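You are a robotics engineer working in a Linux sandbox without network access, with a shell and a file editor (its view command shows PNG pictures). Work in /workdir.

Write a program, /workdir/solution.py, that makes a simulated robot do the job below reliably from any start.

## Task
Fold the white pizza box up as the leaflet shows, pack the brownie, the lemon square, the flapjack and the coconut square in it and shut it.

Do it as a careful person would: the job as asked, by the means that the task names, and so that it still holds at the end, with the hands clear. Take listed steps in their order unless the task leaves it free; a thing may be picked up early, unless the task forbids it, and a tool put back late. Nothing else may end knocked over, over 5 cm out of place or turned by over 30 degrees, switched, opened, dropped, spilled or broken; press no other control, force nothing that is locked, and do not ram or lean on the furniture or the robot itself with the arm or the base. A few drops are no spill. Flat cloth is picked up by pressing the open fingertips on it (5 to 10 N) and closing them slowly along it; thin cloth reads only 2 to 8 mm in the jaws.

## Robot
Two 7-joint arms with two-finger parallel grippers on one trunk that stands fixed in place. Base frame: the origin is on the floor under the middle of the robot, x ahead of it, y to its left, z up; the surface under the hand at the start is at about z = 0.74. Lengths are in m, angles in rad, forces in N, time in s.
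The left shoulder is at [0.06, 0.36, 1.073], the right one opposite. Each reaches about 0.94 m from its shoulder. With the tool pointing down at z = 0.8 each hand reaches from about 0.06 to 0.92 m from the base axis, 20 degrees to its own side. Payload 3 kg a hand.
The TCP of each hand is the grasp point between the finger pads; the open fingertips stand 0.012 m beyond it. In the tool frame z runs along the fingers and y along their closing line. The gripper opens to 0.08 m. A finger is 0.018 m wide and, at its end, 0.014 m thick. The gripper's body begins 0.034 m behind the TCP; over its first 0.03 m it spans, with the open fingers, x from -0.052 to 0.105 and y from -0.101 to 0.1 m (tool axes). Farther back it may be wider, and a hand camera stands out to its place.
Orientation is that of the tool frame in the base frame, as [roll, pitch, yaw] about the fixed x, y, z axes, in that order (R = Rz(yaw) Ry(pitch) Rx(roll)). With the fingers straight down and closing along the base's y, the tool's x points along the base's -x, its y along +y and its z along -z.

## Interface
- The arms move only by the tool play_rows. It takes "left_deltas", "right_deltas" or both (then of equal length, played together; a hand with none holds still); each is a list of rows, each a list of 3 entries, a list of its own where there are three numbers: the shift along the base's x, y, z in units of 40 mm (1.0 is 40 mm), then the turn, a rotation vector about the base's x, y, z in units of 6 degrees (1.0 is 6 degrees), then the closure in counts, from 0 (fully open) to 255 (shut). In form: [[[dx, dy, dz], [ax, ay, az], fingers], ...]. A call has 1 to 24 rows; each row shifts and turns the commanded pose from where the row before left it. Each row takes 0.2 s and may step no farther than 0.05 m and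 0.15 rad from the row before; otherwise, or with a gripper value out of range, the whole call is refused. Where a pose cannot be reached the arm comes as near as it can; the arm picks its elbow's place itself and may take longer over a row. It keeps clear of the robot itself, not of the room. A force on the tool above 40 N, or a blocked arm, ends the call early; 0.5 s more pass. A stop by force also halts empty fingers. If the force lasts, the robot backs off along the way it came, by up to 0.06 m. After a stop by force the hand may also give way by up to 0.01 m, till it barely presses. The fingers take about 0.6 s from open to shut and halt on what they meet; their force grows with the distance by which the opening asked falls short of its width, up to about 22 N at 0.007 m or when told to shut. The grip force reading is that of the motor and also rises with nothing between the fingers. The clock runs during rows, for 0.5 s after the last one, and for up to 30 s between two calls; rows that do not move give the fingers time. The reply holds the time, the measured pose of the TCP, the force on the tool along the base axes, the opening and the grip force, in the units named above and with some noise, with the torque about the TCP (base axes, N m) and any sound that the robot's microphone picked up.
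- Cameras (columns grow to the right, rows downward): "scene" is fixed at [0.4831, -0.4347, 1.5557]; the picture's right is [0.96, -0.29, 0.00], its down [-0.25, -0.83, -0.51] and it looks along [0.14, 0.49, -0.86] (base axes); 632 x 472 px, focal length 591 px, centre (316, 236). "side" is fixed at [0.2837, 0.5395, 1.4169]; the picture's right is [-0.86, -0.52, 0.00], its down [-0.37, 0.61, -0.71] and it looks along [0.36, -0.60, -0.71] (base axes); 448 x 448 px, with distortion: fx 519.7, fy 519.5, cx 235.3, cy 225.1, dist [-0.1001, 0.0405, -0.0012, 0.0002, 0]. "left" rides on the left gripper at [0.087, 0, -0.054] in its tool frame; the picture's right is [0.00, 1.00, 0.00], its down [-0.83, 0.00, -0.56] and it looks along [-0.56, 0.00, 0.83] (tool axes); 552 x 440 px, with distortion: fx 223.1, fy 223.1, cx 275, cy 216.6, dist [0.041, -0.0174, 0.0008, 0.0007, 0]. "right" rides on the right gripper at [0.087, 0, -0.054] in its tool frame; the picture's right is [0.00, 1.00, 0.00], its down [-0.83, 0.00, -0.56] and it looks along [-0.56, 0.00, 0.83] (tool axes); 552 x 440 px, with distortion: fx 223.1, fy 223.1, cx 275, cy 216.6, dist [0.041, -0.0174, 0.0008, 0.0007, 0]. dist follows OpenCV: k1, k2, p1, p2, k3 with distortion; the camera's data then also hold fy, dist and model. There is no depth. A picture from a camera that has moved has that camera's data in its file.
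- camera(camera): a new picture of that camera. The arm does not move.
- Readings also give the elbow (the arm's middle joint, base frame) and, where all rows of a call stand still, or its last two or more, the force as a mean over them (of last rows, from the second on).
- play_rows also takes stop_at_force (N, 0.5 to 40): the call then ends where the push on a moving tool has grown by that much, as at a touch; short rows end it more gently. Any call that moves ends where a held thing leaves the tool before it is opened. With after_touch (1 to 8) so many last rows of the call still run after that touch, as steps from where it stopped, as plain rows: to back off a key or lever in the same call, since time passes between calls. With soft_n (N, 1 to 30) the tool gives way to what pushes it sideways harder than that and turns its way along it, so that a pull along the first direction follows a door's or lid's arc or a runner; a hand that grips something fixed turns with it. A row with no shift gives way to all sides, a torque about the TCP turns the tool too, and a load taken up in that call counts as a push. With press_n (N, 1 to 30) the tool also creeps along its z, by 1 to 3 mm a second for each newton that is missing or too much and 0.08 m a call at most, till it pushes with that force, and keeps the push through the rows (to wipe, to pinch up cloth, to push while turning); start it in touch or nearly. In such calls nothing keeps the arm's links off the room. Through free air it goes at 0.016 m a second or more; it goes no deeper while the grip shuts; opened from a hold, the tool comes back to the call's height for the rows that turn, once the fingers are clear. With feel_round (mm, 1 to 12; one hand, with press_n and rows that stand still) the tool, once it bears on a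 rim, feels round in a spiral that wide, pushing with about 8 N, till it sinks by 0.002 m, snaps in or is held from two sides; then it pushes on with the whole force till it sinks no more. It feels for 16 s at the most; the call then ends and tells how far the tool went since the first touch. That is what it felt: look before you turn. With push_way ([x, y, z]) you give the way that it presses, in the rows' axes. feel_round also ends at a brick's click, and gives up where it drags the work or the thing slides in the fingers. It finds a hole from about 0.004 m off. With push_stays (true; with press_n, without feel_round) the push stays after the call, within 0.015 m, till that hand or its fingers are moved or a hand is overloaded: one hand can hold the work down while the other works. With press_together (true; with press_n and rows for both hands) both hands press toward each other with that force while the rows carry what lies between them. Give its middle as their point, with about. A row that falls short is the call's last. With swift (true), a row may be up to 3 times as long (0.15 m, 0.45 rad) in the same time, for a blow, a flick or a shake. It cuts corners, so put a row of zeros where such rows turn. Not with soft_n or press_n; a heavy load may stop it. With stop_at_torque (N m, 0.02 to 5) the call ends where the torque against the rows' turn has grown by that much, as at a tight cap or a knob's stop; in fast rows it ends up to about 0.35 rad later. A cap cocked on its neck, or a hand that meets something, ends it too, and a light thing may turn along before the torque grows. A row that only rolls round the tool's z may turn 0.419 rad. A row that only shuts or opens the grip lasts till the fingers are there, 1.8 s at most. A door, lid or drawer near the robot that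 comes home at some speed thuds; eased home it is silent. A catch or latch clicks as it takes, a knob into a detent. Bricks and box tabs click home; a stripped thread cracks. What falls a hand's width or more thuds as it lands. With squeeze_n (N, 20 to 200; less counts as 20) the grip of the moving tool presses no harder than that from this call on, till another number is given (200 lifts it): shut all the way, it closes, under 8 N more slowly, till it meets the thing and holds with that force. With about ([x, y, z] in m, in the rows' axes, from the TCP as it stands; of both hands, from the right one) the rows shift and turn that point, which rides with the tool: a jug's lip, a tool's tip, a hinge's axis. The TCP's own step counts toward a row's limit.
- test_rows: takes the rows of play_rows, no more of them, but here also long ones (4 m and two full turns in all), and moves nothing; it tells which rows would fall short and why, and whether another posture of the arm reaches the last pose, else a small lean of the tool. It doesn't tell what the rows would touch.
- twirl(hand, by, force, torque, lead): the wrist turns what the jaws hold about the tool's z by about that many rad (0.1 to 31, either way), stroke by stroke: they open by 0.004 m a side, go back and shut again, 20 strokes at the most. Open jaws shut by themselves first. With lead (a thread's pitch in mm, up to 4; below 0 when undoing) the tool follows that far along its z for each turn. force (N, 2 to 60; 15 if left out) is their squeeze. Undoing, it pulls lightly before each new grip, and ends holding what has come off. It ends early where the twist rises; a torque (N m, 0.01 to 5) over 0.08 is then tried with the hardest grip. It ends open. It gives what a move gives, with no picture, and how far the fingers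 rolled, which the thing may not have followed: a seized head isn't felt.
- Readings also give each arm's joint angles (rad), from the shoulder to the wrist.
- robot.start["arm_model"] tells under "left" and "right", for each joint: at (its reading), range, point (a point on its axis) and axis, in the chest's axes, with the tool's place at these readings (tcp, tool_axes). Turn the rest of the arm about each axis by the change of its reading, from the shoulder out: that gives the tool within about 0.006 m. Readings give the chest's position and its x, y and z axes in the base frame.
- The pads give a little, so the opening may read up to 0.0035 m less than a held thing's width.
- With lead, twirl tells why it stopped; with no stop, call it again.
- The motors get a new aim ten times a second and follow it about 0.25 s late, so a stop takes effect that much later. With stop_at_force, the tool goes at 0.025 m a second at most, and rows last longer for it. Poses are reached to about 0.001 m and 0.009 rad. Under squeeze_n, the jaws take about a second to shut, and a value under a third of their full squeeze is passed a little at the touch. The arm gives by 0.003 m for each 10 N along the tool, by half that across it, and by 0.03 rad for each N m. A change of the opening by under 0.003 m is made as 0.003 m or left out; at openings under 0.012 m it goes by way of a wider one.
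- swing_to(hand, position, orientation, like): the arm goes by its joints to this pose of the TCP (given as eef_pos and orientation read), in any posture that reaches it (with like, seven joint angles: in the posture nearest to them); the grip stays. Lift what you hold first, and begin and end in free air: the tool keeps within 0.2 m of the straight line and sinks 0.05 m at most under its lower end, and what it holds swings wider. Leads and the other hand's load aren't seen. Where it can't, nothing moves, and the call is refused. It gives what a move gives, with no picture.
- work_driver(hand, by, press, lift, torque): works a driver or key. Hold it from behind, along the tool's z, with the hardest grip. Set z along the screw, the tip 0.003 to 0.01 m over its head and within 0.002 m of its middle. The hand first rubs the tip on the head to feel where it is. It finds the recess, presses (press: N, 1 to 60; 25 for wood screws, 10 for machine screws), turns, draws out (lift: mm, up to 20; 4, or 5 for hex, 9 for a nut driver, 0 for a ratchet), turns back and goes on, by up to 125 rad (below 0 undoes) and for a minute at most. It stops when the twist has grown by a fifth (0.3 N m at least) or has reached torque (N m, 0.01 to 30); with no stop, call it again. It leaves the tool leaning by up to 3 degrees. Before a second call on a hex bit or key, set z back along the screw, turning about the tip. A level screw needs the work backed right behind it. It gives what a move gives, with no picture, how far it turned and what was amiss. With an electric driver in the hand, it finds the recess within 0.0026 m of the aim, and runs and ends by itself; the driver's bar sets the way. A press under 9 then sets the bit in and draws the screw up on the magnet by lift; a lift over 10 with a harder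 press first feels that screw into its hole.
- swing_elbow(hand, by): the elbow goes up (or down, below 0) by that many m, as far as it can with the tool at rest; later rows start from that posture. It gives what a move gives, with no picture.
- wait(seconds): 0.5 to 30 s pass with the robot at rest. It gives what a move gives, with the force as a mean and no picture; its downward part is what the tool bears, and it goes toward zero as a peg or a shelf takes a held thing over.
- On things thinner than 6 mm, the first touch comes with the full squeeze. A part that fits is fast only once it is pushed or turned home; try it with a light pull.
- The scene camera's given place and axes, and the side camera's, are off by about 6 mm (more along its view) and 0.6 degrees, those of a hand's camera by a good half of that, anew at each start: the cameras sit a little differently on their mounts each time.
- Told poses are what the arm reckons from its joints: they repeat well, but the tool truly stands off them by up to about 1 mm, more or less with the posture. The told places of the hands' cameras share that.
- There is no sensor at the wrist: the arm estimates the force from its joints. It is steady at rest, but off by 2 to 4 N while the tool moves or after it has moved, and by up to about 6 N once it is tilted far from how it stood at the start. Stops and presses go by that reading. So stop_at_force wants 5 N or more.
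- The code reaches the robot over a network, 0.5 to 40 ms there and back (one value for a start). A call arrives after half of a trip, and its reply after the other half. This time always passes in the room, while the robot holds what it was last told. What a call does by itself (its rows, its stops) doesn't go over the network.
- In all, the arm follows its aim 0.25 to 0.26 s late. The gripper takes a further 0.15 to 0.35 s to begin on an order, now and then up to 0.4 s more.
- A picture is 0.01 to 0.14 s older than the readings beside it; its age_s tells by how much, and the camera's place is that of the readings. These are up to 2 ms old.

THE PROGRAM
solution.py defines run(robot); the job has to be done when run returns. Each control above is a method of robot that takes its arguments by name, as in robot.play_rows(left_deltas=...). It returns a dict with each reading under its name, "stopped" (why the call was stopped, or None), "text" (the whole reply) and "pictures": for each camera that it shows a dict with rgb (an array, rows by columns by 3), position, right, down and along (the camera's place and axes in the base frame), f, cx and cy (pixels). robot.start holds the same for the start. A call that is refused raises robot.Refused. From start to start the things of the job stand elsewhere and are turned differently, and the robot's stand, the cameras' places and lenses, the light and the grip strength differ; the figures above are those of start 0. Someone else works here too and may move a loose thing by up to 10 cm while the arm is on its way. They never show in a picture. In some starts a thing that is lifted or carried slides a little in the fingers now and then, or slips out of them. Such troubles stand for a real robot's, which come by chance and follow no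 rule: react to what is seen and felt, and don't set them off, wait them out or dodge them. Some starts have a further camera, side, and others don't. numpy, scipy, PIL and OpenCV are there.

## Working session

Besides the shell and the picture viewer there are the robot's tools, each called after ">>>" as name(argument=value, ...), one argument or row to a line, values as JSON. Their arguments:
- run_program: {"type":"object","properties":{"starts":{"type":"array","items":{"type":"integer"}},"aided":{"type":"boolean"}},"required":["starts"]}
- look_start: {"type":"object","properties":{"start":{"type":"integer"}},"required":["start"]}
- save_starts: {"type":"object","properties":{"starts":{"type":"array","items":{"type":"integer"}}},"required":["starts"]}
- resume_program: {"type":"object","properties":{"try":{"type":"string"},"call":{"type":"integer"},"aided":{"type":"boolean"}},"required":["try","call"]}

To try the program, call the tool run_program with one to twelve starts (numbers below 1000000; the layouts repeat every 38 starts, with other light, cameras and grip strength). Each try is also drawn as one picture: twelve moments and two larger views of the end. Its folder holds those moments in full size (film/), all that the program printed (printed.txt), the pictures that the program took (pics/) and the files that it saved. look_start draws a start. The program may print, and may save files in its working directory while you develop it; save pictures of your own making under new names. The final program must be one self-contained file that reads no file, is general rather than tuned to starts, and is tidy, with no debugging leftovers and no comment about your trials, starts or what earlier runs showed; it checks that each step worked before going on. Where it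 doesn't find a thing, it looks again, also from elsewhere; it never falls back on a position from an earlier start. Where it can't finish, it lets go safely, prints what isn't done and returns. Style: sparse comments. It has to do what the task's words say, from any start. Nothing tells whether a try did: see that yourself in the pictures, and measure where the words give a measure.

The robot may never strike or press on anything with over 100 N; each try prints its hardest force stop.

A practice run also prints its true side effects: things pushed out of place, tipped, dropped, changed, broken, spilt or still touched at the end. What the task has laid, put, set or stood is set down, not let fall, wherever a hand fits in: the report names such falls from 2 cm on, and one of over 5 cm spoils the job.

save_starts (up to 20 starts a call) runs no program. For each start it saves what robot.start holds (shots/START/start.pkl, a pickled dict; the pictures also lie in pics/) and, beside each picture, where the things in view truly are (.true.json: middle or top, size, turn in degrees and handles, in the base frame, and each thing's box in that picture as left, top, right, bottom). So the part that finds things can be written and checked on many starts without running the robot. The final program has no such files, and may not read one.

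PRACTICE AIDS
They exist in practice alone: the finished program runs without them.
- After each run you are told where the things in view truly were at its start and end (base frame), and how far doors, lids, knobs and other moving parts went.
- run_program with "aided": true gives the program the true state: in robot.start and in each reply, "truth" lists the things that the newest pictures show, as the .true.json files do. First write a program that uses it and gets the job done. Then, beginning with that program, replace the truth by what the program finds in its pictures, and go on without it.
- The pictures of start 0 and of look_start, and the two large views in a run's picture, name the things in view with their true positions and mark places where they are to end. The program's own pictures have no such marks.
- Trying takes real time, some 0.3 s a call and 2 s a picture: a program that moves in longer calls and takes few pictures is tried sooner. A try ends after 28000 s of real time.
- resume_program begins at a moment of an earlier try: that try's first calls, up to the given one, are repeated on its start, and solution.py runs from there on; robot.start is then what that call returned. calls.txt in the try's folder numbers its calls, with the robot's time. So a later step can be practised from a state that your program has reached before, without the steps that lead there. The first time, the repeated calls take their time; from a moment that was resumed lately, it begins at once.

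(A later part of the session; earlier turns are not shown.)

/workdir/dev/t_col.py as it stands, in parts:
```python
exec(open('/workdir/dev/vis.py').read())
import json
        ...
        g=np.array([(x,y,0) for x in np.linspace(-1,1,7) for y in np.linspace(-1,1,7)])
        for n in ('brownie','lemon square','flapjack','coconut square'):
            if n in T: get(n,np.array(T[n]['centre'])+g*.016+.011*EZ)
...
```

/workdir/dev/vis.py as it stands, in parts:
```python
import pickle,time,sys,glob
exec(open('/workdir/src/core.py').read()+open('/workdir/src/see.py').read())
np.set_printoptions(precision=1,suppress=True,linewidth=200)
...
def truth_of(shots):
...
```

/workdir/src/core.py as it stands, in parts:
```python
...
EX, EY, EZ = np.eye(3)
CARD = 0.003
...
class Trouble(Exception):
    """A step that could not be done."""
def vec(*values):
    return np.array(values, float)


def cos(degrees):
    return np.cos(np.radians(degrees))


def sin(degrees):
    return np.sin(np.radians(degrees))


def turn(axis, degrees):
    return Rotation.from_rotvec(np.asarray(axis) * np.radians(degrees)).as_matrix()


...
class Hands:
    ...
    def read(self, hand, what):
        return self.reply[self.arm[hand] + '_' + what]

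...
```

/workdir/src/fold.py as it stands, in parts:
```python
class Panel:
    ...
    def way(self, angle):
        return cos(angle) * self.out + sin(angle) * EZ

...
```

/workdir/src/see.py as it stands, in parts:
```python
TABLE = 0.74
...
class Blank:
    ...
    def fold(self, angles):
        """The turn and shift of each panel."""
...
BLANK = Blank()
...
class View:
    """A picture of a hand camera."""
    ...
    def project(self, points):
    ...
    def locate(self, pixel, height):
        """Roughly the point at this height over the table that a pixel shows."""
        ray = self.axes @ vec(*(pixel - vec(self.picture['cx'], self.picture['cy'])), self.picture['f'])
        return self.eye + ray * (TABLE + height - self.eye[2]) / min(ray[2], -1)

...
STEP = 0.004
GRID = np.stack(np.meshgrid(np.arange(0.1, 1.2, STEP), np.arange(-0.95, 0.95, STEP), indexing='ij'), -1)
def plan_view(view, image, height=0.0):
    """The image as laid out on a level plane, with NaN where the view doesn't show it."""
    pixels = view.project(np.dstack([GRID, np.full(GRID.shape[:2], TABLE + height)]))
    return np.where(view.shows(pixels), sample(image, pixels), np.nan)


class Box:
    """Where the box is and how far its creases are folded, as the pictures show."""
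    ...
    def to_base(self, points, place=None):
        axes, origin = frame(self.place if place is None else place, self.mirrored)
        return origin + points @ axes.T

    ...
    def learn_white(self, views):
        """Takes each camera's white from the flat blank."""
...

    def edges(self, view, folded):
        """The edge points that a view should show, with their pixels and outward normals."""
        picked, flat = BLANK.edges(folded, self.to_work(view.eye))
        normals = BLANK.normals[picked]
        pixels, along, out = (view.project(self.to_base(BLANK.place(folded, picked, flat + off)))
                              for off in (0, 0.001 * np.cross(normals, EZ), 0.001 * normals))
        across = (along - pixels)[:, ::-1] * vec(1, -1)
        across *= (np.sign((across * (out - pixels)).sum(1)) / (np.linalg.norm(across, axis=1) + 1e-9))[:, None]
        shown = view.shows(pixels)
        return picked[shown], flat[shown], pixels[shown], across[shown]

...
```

```bash
cd /workdir; cat > src/room.py <<'EOF'


CAKE, CAKE_HEIGHT = 0.048, 0.022
# For each cake: its range of hues against the card's white, its least saturation and its range of brightness.
CAKE_COLOURS = {'brownie': (131, 170, 0.16, -3.0, -0.6), 'lemon square': (85, 109, 0.30, -1.4, 0.6),
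                'flapjack': (109, 131, 0.24, -1.6, 0.4), 'coconut square': (172, 225, 0.11, -1.0, 0.6)}
FAN = np.array([(cos(angle), sin(angle)) for angle in range(0, 360, 15)])
CAKE_POINTS = np.array([(*(0.020 * vec(x, y) + (0.004 - bevel) * way), z)
                        for x in (-1, 1) for y in (-1, 1) for way in FAN[::2] if way[0] * x > -0.01 and way[1] * y > -0.01
                        for bevel, z in ((0.001, 0), (0, 0.002), (0, CAKE_HEIGHT - 0.002), (0.002, CAKE_HEIGHT))])


def patches(mask, least):
    """The connected parts of a mask that have at least so many pixels."""
    labels, count = ndimage.label(mask)
    return [labels == index for index in np.flatnonzero(np.bincount(labels.ravel())[1:] >= least) + 1]


def hull(mask):
    return cv2.fillConvexPoly(np.zeros(mask.shape, np.uint8), cv2.convexHull(cv2.findNonZero(mask.astype(np.uint8))), 1) > 0


def cake_mask(view, name):
    first, last, saturation, darkest, brightest = CAKE_COLOURS[name]
    across, along, brightness = np.moveaxis(view.tints, 2, 0)
    hue = np.degrees(np.arctan2(along, across)) % 360
    mask = (hue > first) & (hue < last) & (np.hypot(across, along) > saturation) & (brightness > darkest) & (brightness < brightest)
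    return mask & (view.clear > 0)


def fit_cake(view, patch, height, leeway):
    """The foot and yaw of the cake whose outline is most like a patch, and the misfit in metres."""
    pixels = np.argwhere(patch)[:, ::-1]
    extent = (pixels @ FAN.T).max(0) + 0.5
    start = view.locate(pixels.mean(0), height + CAKE_HEIGHT * 0.7)
    scale = (start - view.eye) @ view.axes[:, 2] / view.picture['f']

    def misses(values):
        outline = view.project(vec(*values[:2], TABLE + values[2]) + CAKE_POINTS @ turn(EZ, values[3]).T)
        return np.append(((outline @ FAN.T).max(0) - extent) * scale, (values[2] - height) * 0.002 / leeway)

    if abs(np.ptp(pixels, axis=0).max() * scale - 0.065) > 0.04:
        return start, 0.0, np.inf
    fits = [optimize.least_squares(misses, [*start[:2], height, yaw], x_scale=[1, 1, 1, 2000], loss='soft_l1', f_scale=0.001, max_nfev=15)
            for yaw in (0, 30, 60)]
    fit = min(fits, key=lambda fit: fit.cost)
    return vec(*fit.x[:2], TABLE + fit.x[2]), (fit.x[3] + 45) % 90 - 45, np.abs(fit.fun).mean()


def sightings(view, name, height=0.006, leeway=0.002):
    """(misfit, foot, yaw) of all in a view that looks like this cake."""
    mask = ndimage.binary_opening(ndimage.binary_closing(cake_mask(view, name)), np.ones((3, 3)))
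    found = []
    for patch in patches(mask, 80):
        if patch.sum() > 20000:
            continue
        shape = hull(patch)
        ring = ndimage.binary_dilation(shape, iterations=5) & ~ndimage.binary_dilation(shape, iterations=2)
        if patch.sum() > 0.6 * shape.sum() and np.percentile(view.tints[ring, 2], 60) > -0.9:
            foot, yaw, misfit = fit_cake(view, patch, height, leeway)
            found.append((misfit + 0.003 * (view.clear[ring] == 0).mean(), foot, yaw))
    return [sighting for sighting in found if sighting[0] < 0.004]


def distances(mask):
    """Each cell's distance from the mask, negative within it."""
    return (ndimage.distance_transform_edt(~mask) - ndimage.distance_transform_edt(mask)) * STEP


class Room:
    """Where the cakes are, and how far each spot of the table is from its edge and from the things on it."""

    def __init__(self):
        self.cakes, self.low = {}, np.zeros(GRID.shape[:2], bool)
        self.to_edge = self.to_any = self.to_tall = None

    def find_cakes(self, views, names):
        for name in names:
            found = [sighting for view in views for sighting in sightings(view, name)]
            self.cakes.pop(name, None)
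            if found:
                self.cakes[name] = min(found, key=lambda sighting: sighting[0])[1:]

    def chart(self, views, box):
        green, wood, card, seen = np.zeros((4, *GRID.shape[:2]), bool)
        for view in views:
            across, along, brightness = np.moveaxis(cv2.GaussianBlur(view.tints, (0, 0), 0.8), 2, 0)
            images = (np.hypot(across - 0.1, 0.6 * (along - 0.055)) < 0.055) & (brightness > -1.0), \
                     (np.hypot(across + 0.21, 0.6 * (along - 0.3)) < 0.1) & (brightness > -1.0), box.cover(view), view.clear
            for layer, image in zip((green, wood, card, seen), images):
                layer |= plan_view(view, image.astype(np.float32)) > 0.5
        tops = [hull(np.any(parts, 0)) for parts in (patches(ndimage.binary_opening(green, iterations=2), 300),
                                                     patches(ndimage.binary_opening(wood, iterations=2), 2500)) if parts]
        if not tops:
            raise Trouble('the table is not in sight')
        table = ndimage.binary_closing(np.any(tops, 0), np.ones((7, 7)))
        things = ndimage.binary_opening(table & ~(green | card | (wood & ~tops[0])), np.ones((3, 3)))
        for foot, _ in self.cakes.values():
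            self.low |= np.linalg.norm(GRID - foot[:2], axis=2) < 0.072
        tall = ndimage.binary_opening(things & ~self.low, np.ones((4, 4))) | (~seen & (GRID[..., 0] > 0.5))
        self.to_edge, self.to_any, self.to_tall = -distances(table), distances(things | tall), distances(tall)
EOF
python3 - <<'EOF'
s=open('/workdir/src/see.py').read()
s=s.replace('''    def edges(self, view, folded):
''','''    def cover(self, view):
        """The pixels that the box takes up, and a few more."""
        mask = np.zeros(view.clear.shape, np.uint8)
        for spin, shift, (*_, outline) in zip(*BLANK.fold(self.angles), BLANK.panels.values()):
            corners = view.project(self.to_base(shift + np.column_stack([outline, np.full(len(outline), CARD / 2)]) @ spin.T))
            cv2.fillConvexPoly(mask, np.round(corners).astype(np.int32), 1)
        return cv2.dilate(mask, np.ones((5, 5), np.uint8))

    def edges(self, view, folded):
''')
open('/workdir/src/see.py','w').write(s)
v=open('/workdir/dev/vis.py').read().replace("+open('/workdir/src/see.py').read())","+open('/workdir/src/see.py').read()+open('/workdir/src/room.py').read())")
v+='''
def saved(st):
    import json
    s=pickle.load(open(f'/workdir/shots/{st}/start.pkl','rb')); T={}
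    for f in glob.glob(f'/workdir/shots/{st}/pics/*.true.json'):
        j=json.load(open(f)); j=j if isinstance(j,list) else j.get('things',j)
        for t in j: T[t['name']]=t
    tp,m,A,_=truth_of([dict(truth=list(T.values()))])
    box=Box(); box.place,box.mirrored=tp,m
    V=[View(s['pictures'][arm],arm,np.zeros(6)) for arm in ('left','right')]
    box.learn_white(V)
    return box,V,T
'''
open('/workdir/dev/vis.py','w').write(v)
EOF
cat > dev/t1.py <<'EOF'
exec(open('/workdir/dev/vis.py').read())
for st in range(38):
    box,V,T=saved(st); t=time.time(); out=[]
    for n in CAKE_COLOURS:
        f=sorted([s for v in V for s in sightings(v,n)],key=lambda s:s[0])
        out.append(n[0]+':'+','.join('%.1f/%d'%(s[0]*1e3,np.linalg.norm(s[1][:2]-T[n]['centre'][:2])*1e3 if n in T else -1) for s in f))
    print(st,*out,'%.1fs'%(time.time()-t))
EOF
python3 dev/t1.py
```

```text
0 b:2.2/29 l:1.9/17,2.4/403 f:1.3/21 c:0.7/11,1.0/2,2.3/538,3.7/807 0.5s
1 b:1.5/18 l:1.7/10,2.5/382 f:1.0/5,3.5/494 c:0.6/3,0.7/9,2.8/528,3.7/802 0.4s
2 b:2.5/53 l: f:2.6/12,2.8/523 c:0.6/3 0.3s
3 b: l: f:3.1/597 c:0.9/3 0.3s
4 b:2.4/35 l:1.8/12,2.5/486 f:1.2/13,3.4/599 c:1.0/4,3.2/644 0.4s
5 b:3.4/80 l:2.6/38 f:1.6/23,3.7/531 c:0.9/6 0.4s
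6 b:2.4/27,3.6/62 l:1.9/15,2.2/21,2.5/499 f:1.2/18,1.4/15,3.9/619 c:0.4/1,0.5/8,2.6/646 0.6s
7 b:2.4/44,2.8/39 l:1.4/11 f:0.7/3,2.8/491 c:0.4/1 0.4s
8 b:2.2/37 l:2.1/19,2.6/454 f:1.3/12,3.4/569 c:0.8/6 0.4s
9 b:1.9/32 l:3.1/418 f:1.8/13,2.9/526 c:0.5/7 0.3s
10 b:2.2/36 l:1.6/11,2.4/416 f:1.2/7,3.3/528 c:0.8/7,1.3/6,2.8/564,3.3/826 0.5s
11 b:2.4/30,3.2/64 l:2.1/16,2.4/436,2.9/18 f:0.7/1,1.4/12,3.7/555 c:0.5/1,1.2/4,2.8/577,4.0/837 0.5s
12 b: l: f:3.2/544,3.3/8 c:0.6/2 0.5s
13 b:1.5/24 l:3.8/411 f:1.2/11,3.0/518 c:0.7/7 0.5s
14 b:2.6/44,3.7/69 l:1.9/19,2.4/26,2.4/397 f:1.2/25,1.2/18 c:0.4/7,0.9/18,2.5/215,3.7/485 0.7s
15 b:2.1/34,2.6/32 l:1.8/20,2.3/8,2.4/409 f:0.6/1,1.1/22,3.5/534 c:0.4/9,0.5/4,2.4/548 0.6s
16 b:2.2/43,3.2/63 l:2.3/23 f:0.9/8,3.4/565 c:0.6/3 0.6s
17 b: l:3.1/483 f:3.3/588 c:0.8/3 0.7s
18 b:3.6/62 l:1.8/16,3.1/405 f:0.9/9,2.7/517 c:0.6/5,3.8/844 0.6s
19 b:1.8/32 l:3.1/414 f:1.1/4,3.0/522 c:0.5/5,3.6/562 0.4s
20 b:3.7/80 l:2.2/23,2.9/423 f:3.3/46,3.9/538 c:0.5/2 0.5s
21 b: l:3.7/515 f:0.8/11,3.2/613 c:0.5/3 0.5s
22 b:2.5/44 l:2.2/21,2.3/436 f:1.2/21,3.4/554 c:0.7/5,3.2/582,3.9/855 0.5s
23 b:2.6/42 l:1.7/12,2.4/420 f:1.2/15,3.6/532 c:0.4/8,0.8/3,3.2/568,3.7/829 0.8s
24 b:1.8/23,3.1/57 l:2.1/18,2.2/17,2.9/412 f:1.0/15,1.2/8 c:0.5/4,0.6/7,2.4/552,3.7/814 0.9s
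25 b:2.0/29 l:3.5/371 f:2.6/477 c: 0.6s
26 b:2.9/54 l: f: c:0.5/4 0.3s
27 b:2.8/50 l:1.5/17,3.0/409 f:3.3/520,3.7/27 c:2.8/12,3.7/4 0.5s
28 b:2.3/24,4.0/80 l:1.0/6,1.8/19,2.6/416 f:1.0/7,1.2/11,3.9/536 c:0.4/2,0.5/5,3.6/576 0.5s
29 b:1.6/24 l:2.0/18,2.6/467,3.1/30 f:0.5/6,1.0/10,3.3/575 c:0.5/7,0.6/7,3.2/614,3.7/883 0.5s
30 b:2.2/20,3.5/72 l:1.1/5,2.6/425,2.9/17 f:1.2/10,1.2/6,3.8/556 c:0.5/3,0.7/2,3.2/570 0.7s
31 b:2.5/25 l:2.3/384,3.6/25 f:1.1/12,2.2/16,3.0/497 c:0.5/3,1.8/6,3.1/534,3.7/811 0.9s
32 b:2.6/43,3.7/73 l:1.3/19,1.5/15,2.4/309 f:0.5/11,0.6/8,3.3/429 c:1.0/6,1.0/1,3.0/453,3.6/728 0.8s
33 b:1.8/38 l:3.4/401 f:3.0/508 c: 0.6s
34 b:3.5/54 l:1.9/20,2.7/289 f:1.7/13,3.2/400 c:0.5/5,2.5/10 0.8s
35 b:3.6/82 l: f:3.4/489 c:0.9/2 0.7s
36 b:2.8/47,3.3/60 l:2.1/15,3.2/414 f:0.8/4,2.9/518,3.2/24 c:0.5/2,2.2/11 0.9s
37 b:3.0/39 l:2.3/9,3.2/406 f:1.0/2,2.9/512 c:0.7/1 0.7s
```

```bash
cd /workdir; cat > dev/t2.py <<'EOF'
exec(open('/workdir/dev/vis.py').read())
rows=[]
for st in (6,24,29,32):
    box,V,T=saved(st); v=V[0]
    c=v.project(np.array(T['lemon square']['centre'])).astype(int)
    sl=(slice(max(c[1]-30,0),max(c[1]-30,0)+60),slice(max(c[0]-90,0),max(c[0]-90,0)+150))
    rgb=v.picture['rgb'][sl][...,::-1]
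    m=np.zeros_like(rgb)
    for n,col in zip(CAKE_COLOURS,((0,0,255),(0,255,255),(255,128,0),(255,0,255))): m[cake_mask(v,n)[sl]]=col
    rows.append(cv2.resize(np.hstack([rgb[::-1,::-1],m[::-1,::-1]]),None,fx=4.5,fy=4.5,interpolation=cv2.INTER_NEAREST))
    for n in CAKE_COLOURS:
        for p in (vec(0.012,0,.011),vec(-.024,0,0),vec(0,.024,0)):
            px=v.project(np.array(T[n]['centre'])+p); t=v.tints[int(px[1]),int(px[0])]
            print(n[0],'%d/%.2f/%.1f'%(np.degrees(np.arctan2(t[1],t[0]))%360,np.hypot(*t[:2]),t[2]),end=' ')
    print()
cv2.imwrite('/workdir/pics/v.png',np.vstack(rows))
EOF
python3 dev/t2.py
```

```text
b 134/0.33/-0.7 b 158/0.29/-1.4 b 192/0.03/-1.0 l 102/0.44/-0.0 l 102/0.80/-0.4 l 110/0.54/-0.9 f 119/0.44/-0.3 f 122/0.62/-0.8 f 128/0.50/-1.2 c 197/0.28/0.0 c 196/0.29/-0.1 c 191/0.26/-0.6 
b 135/0.37/-1.1 b 153/0.28/-1.6 b 132/0.15/-2.0 l 103/0.39/0.0 l 101/0.76/-0.3 l 111/0.53/-0.9 f 120/0.47/-0.3 f 122/0.55/-0.5 f 127/0.49/-1.1 c 200/0.29/0.1 c 201/0.30/0.1 c 196/0.26/-0.4 
b 136/0.48/-1.0 b 156/0.17/-1.5 b 164/0.19/-1.4 l 100/0.78/-0.2 l 110/0.56/-0.7 l 112/0.53/-0.9 f 116/0.55/-0.3 f 123/0.55/-0.8 f 128/0.50/-1.1 c 193/0.21/0.1 c 196/0.25/-0.2 c 186/0.26/-0.7 
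b 134/0.32/-0.5 b 166/0.12/-1.5 b 138/0.36/-0.9 l 98/1.00/-0.3 l 111/0.48/-0.7 l 100/0.87/-0.5 f 120/0.37/-0.1 f 123/0.48/-0.9 f 122/0.62/-0.9 c 195/0.34/-0.1 c 195/0.23/-0.5 c 187/0.25/-0.5 
```

View /workdir/pics/v.png

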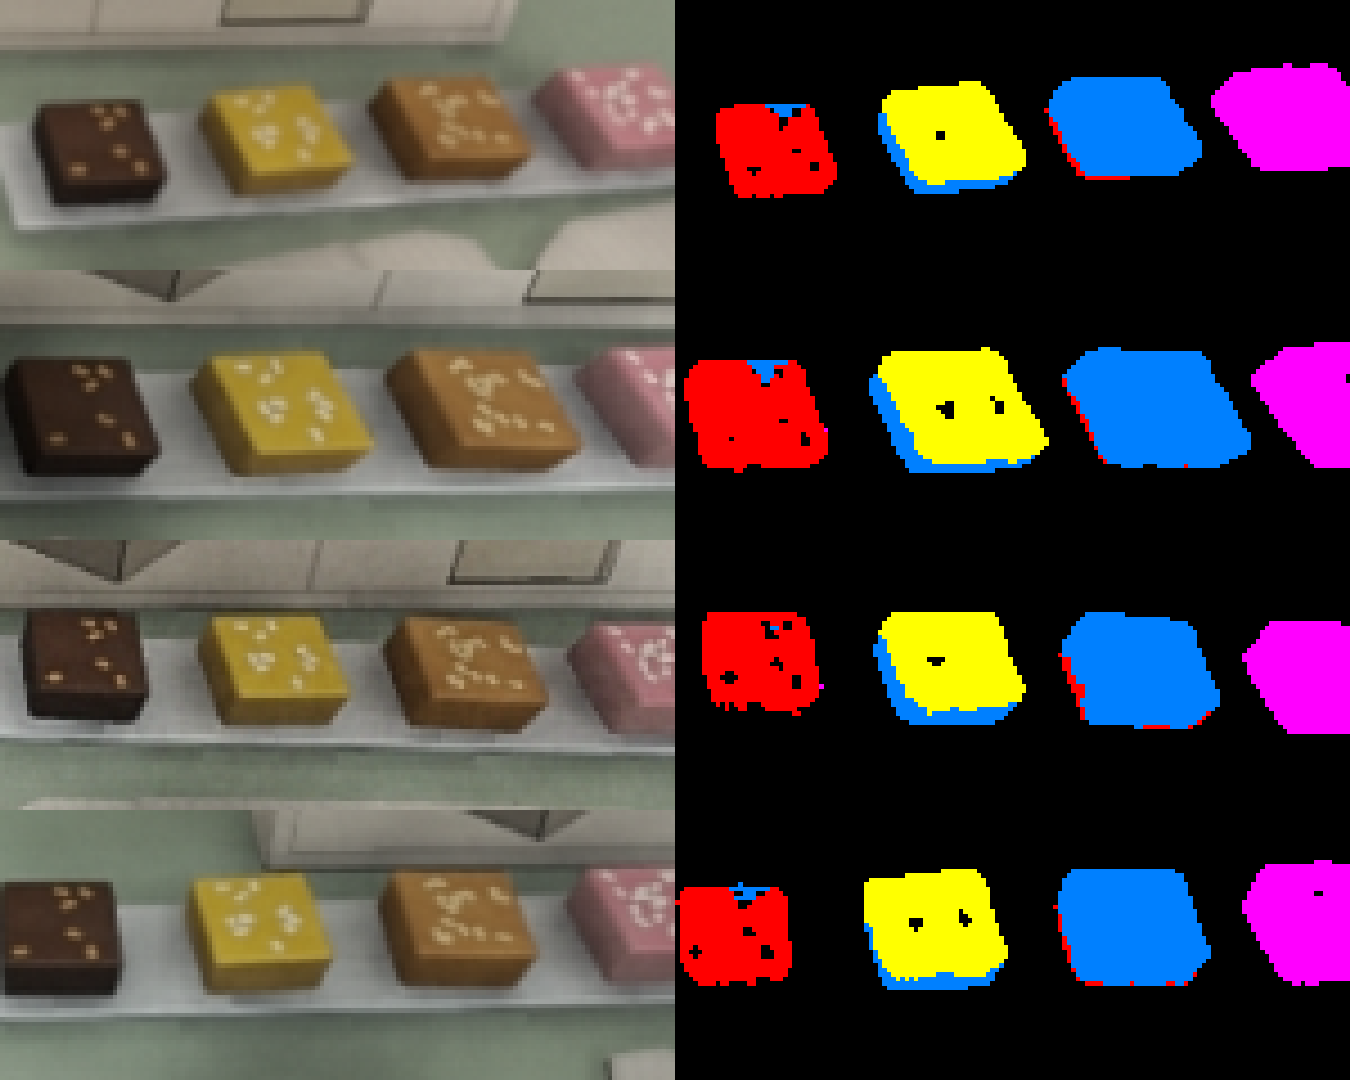

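```bash
cd /workdir; python3 - <<'EOF'
s=open('src/room.py').read()
a=s.index("# For each cake: its range"); b=s.index("FAN = ")
s=s[:a]+'''# The top of each cake against the card's white: its range of hues, least saturation and range of brightness.
CAKE_COLOURS = {'brownie': (132, 170, 0.18, -3.0, -0.6), 'lemon square': (85, 107, 0.40, -1.4, 0.6),
                'flapjack': (114, 130, 0.30, -1.6, 0.4), 'coconut square': (175, 225, 0.14, -1.0, 0.6)}
'''+s[b:]
a=s.index("def cake_mask("); b=s.index("def distances(")
s=s[:a]+'''def cake_mask(view, name):
    """The pixels of a cake's colour, with the darker sides next to them."""
    across, along, brightness = np.moveaxis(view.tints, 2, 0)
    hue, saturation = np.degrees(np.arctan2(along, across)) % 360, np.hypot(across, along)
    seeds = np.zeros(hue.shape, int)
    for label, (first, last, least, darkest, brightest) in enumerate(CAKE_COLOURS.values(), 1):
        alike = (hue > first) & (hue < last) & (saturation > least) & (brightness > darkest) & (brightness < brightest)
        seeds[ndimage.binary_opening(alike, np.ones((4, 4)))] = label
    away, nearest = ndimage.distance_transform_edt(seeds == 0, return_indices=True)
    warmth = saturation * (hue > 85) * (hue < 225) / np.where(hue > 170, 0.12, 0.22) + np.maximum(-0.9 - brightness, 0) / 0.7
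    return (seeds[tuple(nearest)] == list(CAKE_COLOURS).index(name) + 1) & (away < 25) & (warmth > 1) & (view.clear > 0)


def fit_cake(shapes, height):
    """The misfit, foot and yaw of the cake that has these outlines; two views also give its height."""
    pixels = [np.argwhere(shape)[:, ::-1] for _, shape in shapes]
    extents = [(points @ FAN.T).max(0) + 0.3 for points in pixels]
    start = shapes[0][0].locate(pixels[0].mean(0), height + CAKE_HEIGHT / 2)
    scales = [(start - view.eye) @ view.axes[:, 2] / view.picture['f'] for view, _ in shapes]
    if not 0.03 < np.ptp(pixels[0], axis=0).max() * scales[0] < 0.11:
        return np.inf, start, 0.0

    def foot(values):
        return vec(*values[:2], TABLE + height + values[2] * (len(shapes) > 1))

    def misses(values):
        points = foot(values) + CAKE_POINTS @ turn(EZ, values[3]).T
        return np.concatenate([((view.project(points) @ FAN.T).max(0) - extent) * scale
                               for (view, _), extent, scale in zip(shapes, extents, scales)])

    fit = min((optimize.least_squares(misses, [*start[:2], 0, yaw], x_scale=[1, 1, 1, 2000], loss='soft_l1', f_scale=0.001,
                                      max_nfev=15) for yaw in (0, 30, 60)), key=lambda fit: fit.cost)
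    return np.abs(fit.fun).mean(), foot(fit.x), (fit.x[3] + 45) % 90 - 45


def sightings(view, name, height=0.006):
    """(misfit, foot, yaw, outline) of all in a view that looks like this cake, the likeliest first."""
    found = []
    for patch in patches(ndimage.binary_opening(ndimage.binary_closing(cake_mask(view, name)), np.ones((3, 3))), 80):
        shape = hull(patch)
        ring = cv2.dilate(shape.astype(np.uint8), np.ones((9, 9), np.uint8)) > cv2.dilate(shape.astype(np.uint8), None)
        if patch.sum() > 0.7 * shape.sum() and np.percentile(view.tints[ring, 2], 60) > -0.9:
            misfit, foot, yaw = fit_cake([(view, shape)], height)
            found.append((misfit + 0.003 * (view.clear[ring] == 0).mean(), foot, yaw, (view, shape)))
    return sorted((sighting for sighting in found if sighting[0] < 0.004), key=lambda sighting: sighting[0])


'''+s[b:]
s=s.replace("key=lambda sighting: sighting[0])[1:]","key=lambda sighting: sighting[0])[1:3]")
open('src/room.py','w').write(s)
EOF
python3 dev/t1.py
```

```text
0 b:2.7/6 l:0.6/10,2.4/400 f:0.9/10,3.2/510 c:0.7/12,0.8/2,2.2/539 1.0s
1 b:2.3/2 l:0.7/2,2.4/382 f:0.8/2,2.6/488 c:0.9/2,1.2/11,2.8/529 1.0s
2 b:2.5/4 l: f:2.7/3 c:0.6/2 0.8s
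3 b: l: f:3.2/595 c:0.7/12 0.6s
4 b:2.7/6 l:0.6/5,2.7/487 f:1.0/5,2.4/590 c:1.2/4,3.0/636 0.7s
5 b:2.5/6,2.9/10 l:0.7/9 f:1.3/8 c:1.2/6 0.8s
6 b:3.1/4,3.4/3 l:0.6/5,0.6/4,2.6/499 f:0.9/3,1.3/6,2.7/602 c:0.8/1,0.9/7,2.7/647 0.8s
7 b:1.7/2,3.4/2 l:0.5/3 f:0.5/2,3.0/489 c:0.5/2 0.7s
8 b:3.4/4 l:0.8/4,2.8/453 f:1.7/3,2.6/558 c:1.7/5,3.4/600 0.7s
9 b:2.7/3 l:3.5/416 f:1.8/6,3.4/523 c:1.0/7 0.9s
10 b:2.2/9 l:1.8/9,2.3/417 f:1.1/7,2.4/522 c:0.7/14,1.0/7,2.7/563 1.0s
11 b:2.5/1,3.4/3 l:0.7/0,1.1/1,2.5/436 f:0.6/1,1.6/2,3.0/538 c:0.8/2,1.6/3,2.8/577 0.7s
12 b: l:3.8/4 f:3.3/4,3.5/543 c:0.9/3 0.5s
13 b:2.5/6 l: f:1.2/10,2.9/516 c:0.7/9 0.5s
14 b:1.9/11,3.2/9 l:0.6/10,0.9/13,2.5/397 f:0.9/13,1.5/9,2.6/364 c:0.9/13,1.0/7,2.5/216 1.0s
15 b:1.7/4,2.8/7 l:0.5/9,0.6/3,2.4/408 f:0.6/3,1.1/8,3.0/517 c:0.5/3,1.0/8,2.5/549 0.9s
16 b:2.9/6,3.4/0 l:0.6/3 f:0.9/3 c:1.1/3 0.5s
17 b: l:3.3/482 f:2.7/585 c:0.5/9 0.6s
18 b:2.4/9 l:0.6/9,3.5/406 f:0.9/7,2.3/515 c:0.7/5 0.6s
19 b:2.5/6 l:3.5/414 f:1.5/4,2.6/520 c:0.8/5,2.8/558 0.6s
20 b: l:1.2/7,3.5/421 f:3.6/526,4.0/7 c:1.0/1 0.7s
21 b: l:3.9/514 f:1.1/5,3.8/610 c:0.7/4 0.7s
22 b:3.5/5 l:0.6/5,2.6/436 f:1.2/5,2.5/541 c:0.8/4,2.9/580 0.9s
23 b:3.8/9 l:0.9/8,2.8/420 f:1.0/8,2.8/524 c:0.6/7,0.8/8,3.3/569 0.9s
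24 b:1.8/4,2.1/1 l:0.4/6,0.6/2,3.3/408 f:1.1/4,1.2/6 c:0.9/6,0.9/4,2.5/549 0.8s
25 b:2.2/5 l:2.9/4 f:3.0/476 c: 0.6s
26 b:2.7/3 l: f: c:0.6/4 0.5s
27 b:3.4/7 l:1.5/10,3.0/408 f:2.5/512 c:3.2/9,3.8/555 0.8s
28 b:2.3/3,2.7/8 l:0.5/8,0.5/3,2.5/416 f:0.8/7,0.9/2,3.4/521 c:0.9/2,1.0/5,2.4/560 0.6s
29 b:1.4/4,2.7/8 l:1.0/8,1.2/6,2.7/466 f:0.7/6,0.8/8,2.7/570 c:0.6/7,0.6/7,3.4/612 0.7s
30 b:2.4/2,3.2/7 l:0.6/5,0.6/2,2.6/424 f:0.9/1,1.2/4,2.5/531 c:1.1/2,1.3/3,2.7/568 1.2s
31 b:2.6/4 l:1.9/5,2.5/384 f:1.2/5,2.2/4,2.6/491 c:0.7/4,2.3/3,3.0/532 1.1s
32 b:1.3/15,2.8/8 l:0.5/7,1.1/14,2.6/309 f:0.5/7,0.8/11,2.6/422 c:0.5/6,1.1/9,3.0/450 1.0s
33 b:2.1/5 l: f:2.9/507 c: 0.9s
34 b: l:0.7/9,3.1/289 f:1.4/9,2.8/398 c:0.5/6,2.9/9,3.1/436 1.1s
35 b: l: f:3.5/489 c:1.2/2 0.9s
36 b:2.2/3,3.1/10 l:0.5/3,3.4/8,3.6/413 f:0.8/3,3.0/516,3.6/9 c:0.5/2,2.9/6 1.0s
37 b:2.0/2 l:1.2/2,3.7/407 f:0.6/1,2.6/510 c:0.7/0 0.9s
```

```bash
cd /workdir; cat > dev/t2.py <<'EOF'
exec(open('/workdir/dev/vis.py').read())
ims=[]
for st in (6,24,29,32,8,23):
    box,V,T=saved(st)
    for n in ('brownie','lemon square'):
        f=sightings(V[0],n)
        if not f: continue
        m,foot,yaw,(v,shape)=f[0]
        c=np.argwhere(shape).mean(0).astype(int); k=7
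        im=cv2.resize(v.picture['rgb'][c[0]-22:c[0]+22,c[1]-22:c[1]+22,::-1],None,fx=k,fy=k,interpolation=cv2.INTER_NEAREST)
        sh=cv2.resize(shape[c[0]-22:c[0]+22,c[1]-22:c[1]+22].astype(np.uint8),None,fx=k,fy=k,interpolation=cv2.INTER_NEAREST)
        cv2.drawContours(im,cv2.findContours(sh,0,1)[0],-1,(255,0,0),1)
        p=(v.project(foot+CAKE_POINTS@turn(EZ,yaw).T)-c[::-1]+22.5)*k
        cv2.polylines(im,[cv2.convexHull(p.astype(np.int32))],True,(0,0,255),1); ims.append(im)
    print({n:T[n]['size'] for n in CAKE_COLOURS})
cv2.imwrite('/workdir/pics/v.png',np.vstack([np.hstack(ims[i:i+4]) for i in (0,4)]))
EOF
python3 dev/t2.py | head -1
```

```text
{'brownie': [0.048, 0.048, 0.022], 'lemon square': [0.048, 0.048, 0.022], 'flapjack': [0.048, 0.048, 0.022], 'coconut square': [0.048, 0.048, 0.022]}
```

View /workdir/pics/v.png

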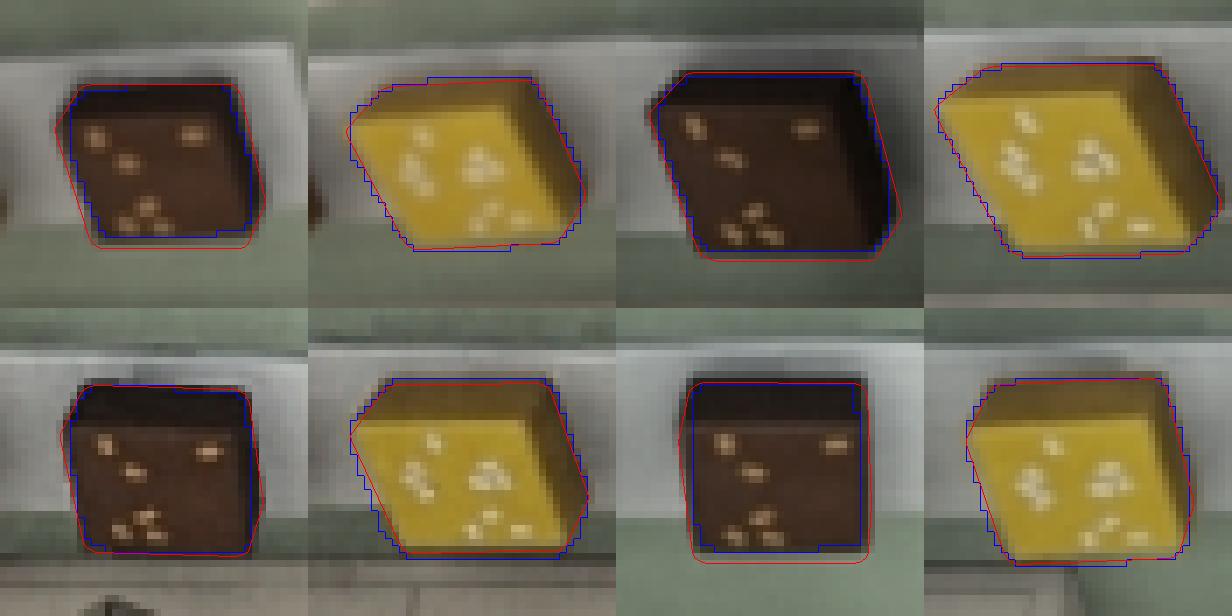

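```bash
cd /workdir; grep -h "push_side" runs/049_start25/log.txt runs/049_start28/log.txt | cut -c1-260; grep -h "roll_front\|latch" runs/026_start29/log.txt runs/022_start29/log.txt | cut -c1-200 | tail -8
```

```text
66 103s push_side/raise_sides F[144.7  83.4  51. ] e[-0.3  0.2  0.2] F[ 0.4 -0.  -1.6] o0.0 (b z3.3 F[ 0 -2 29])    box[0 0 2] -174 t0 fEF=91 bEF=93 bEN=91 
67 106s push_side/raise_sides F[42.8 81.  46.4] e[-0.9 -2.   5.6] F[-3.3 -1.8 10.7] o0.0 (b z3.3 F[-1 -2 28])    box[-1  0  1] -174 t0 fEF=94 bEF=93 sideF=91 
68 107s press/push_side F[42.3 81.1 46. ] e[-1.  -2.3  5.2] F[-4.5  0.5 13.7] o0.0 (b z3.3 F[-1 -2 28])    box[-1  0  1] -174 t0 fEF=94 bEF=93 sideF=92 
70 112s push_side/raise_sides F[-145.4   82.9   49.8] e[-0.1 -0.  -0.4] F[ 1.5 -0.4 -0.7] o0.0 (b z3.3 F[-2 -2 29])    box[-1  0  2] -174 t0 fEN=90 bEF=93 bEN=91 
71 115s push_side/raise_sides F[-44.4  82.6  45.9] e[-0.7 -0.4  5.1] F[-4.7  2.2  9.5] o0.0 (b z3.4 F[ 2 -2 27])    box[1 0 1] -174 t0 fEN=92 bEN=91 sideN=92 bEF=93 
72 116s press/push_side F[-44.3  82.6  45.9] e[ 0.2 -1.1  5.1] F[-5.2  2.7 14.9] o0.0 (b z3.4 F[ 2 -2 27])    box[1 0 1] -174 t0 fEN=92 bEN=91 sideN=92 bEF=93 
73 118s push_side/raise_sides B[ 50.9 -82.9  69.8] e[0. 0. 0.] F[-0.1  0.5  1.1] o80.0 (f z46.1 F[-3 -1 16])    box[ 2 -1  2] -174 t0 fEN=92 bEF=93 sideN=92 sideF=50 bEN=91 fEF=91 
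74 119s push_side/raise_sides B[ 51.3 -82.8  66.9] e[ 0.   0.1 -0.1] F[0.5 0.7 1.1] o80.0 (f z46.1 F[-2  0 15])    box[ 2 -1  2] -174 t0 fEN=92 bEF=93 sideN=92 sideF=50 bEN=91 fEF=91 
75 121s push_side/raise_sides B[  2.6 -83.3  46.9] e[ 2.9 -0.3  6.1] F[ 7.2  0.8 11.4] o78.9 (f z46.1 F[-1 -1 14])    box[ 1 -2  1] -176 t0 fEN=92 bEF=96 bEN=91 sideN=92 fEF=91 sideF=91 
76 122s press/push_side B[  2.3 -83.2  46.4] e[5.2 0.3 5.6] F[ 8.1  0.1 25.6] o78.3 (f z46.0 F[-2  0 16])    box[ 1 -2  1] -176 t0 fEN=92 bEF=96 bEN=91 sideN=92 fEF=91 sideF=92 
65 102s push_side/raise_sides F[144.8  82.4  50.9] e[-0.2 -0.3  0.1] F[-0.2 -0.2 -0.7] o0.0 (b z3.0 F[-1 -2 27])    box[0 1 2] -3 t0 fEN=91 bEN=91 bEF=91 
66 105s push_side/raise_sides F[47.7 82.6 46.8] e[ 4.  -0.4  6. ] F[ 7.5 -0.9  9.7] o0.0 (b z3.0 F[-1 -2 27])    box[0 1 1] -3 t0 fEN=93 bEN=91 sideN=92 
67 106s press/push_side F[47.6 82.7 46.7] e[ 4.6 -0.5  5.9] F[ 7.5 -1.9 13.5] o0.0 (b z3.0 F[-1 -2 27])    box[0 1 1] -3 t0 fEN=92 bEN=91 sideN=92 
69 110s push_side/raise_sides F[-145.7   83.2   49.6] e[0. 0. 0.] F[-1.5 -1.  -1.1] o0.0 (b z3.0 F[-1 -2 27])    box[0 1 2] -3 t0 fEF=91 bEN=91 bEF=91 flap=1 
70 114s push_side/raise_sides F[-41.5  81.8  49.1] e[0. 0. 0.] F[ 0.8 -2.6  4.5] o1.4 (b z3.5 F[0 0 0]) stopped in row 13 (right hand): the force on the tool passed its limit at 40 N (the readings are from after the stop); the commanded pose is now the measure
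[('727', 'run'), ('380', 'raise_sides'), ('368', 'push_side'), ('167', 'follow'), ('143', 'play')] <run_path>.Trouble: stopped in row 13 (right hand): the force on the tool passed its limit at 40 N (the readings are from after the stop); the commanded pose is 
```

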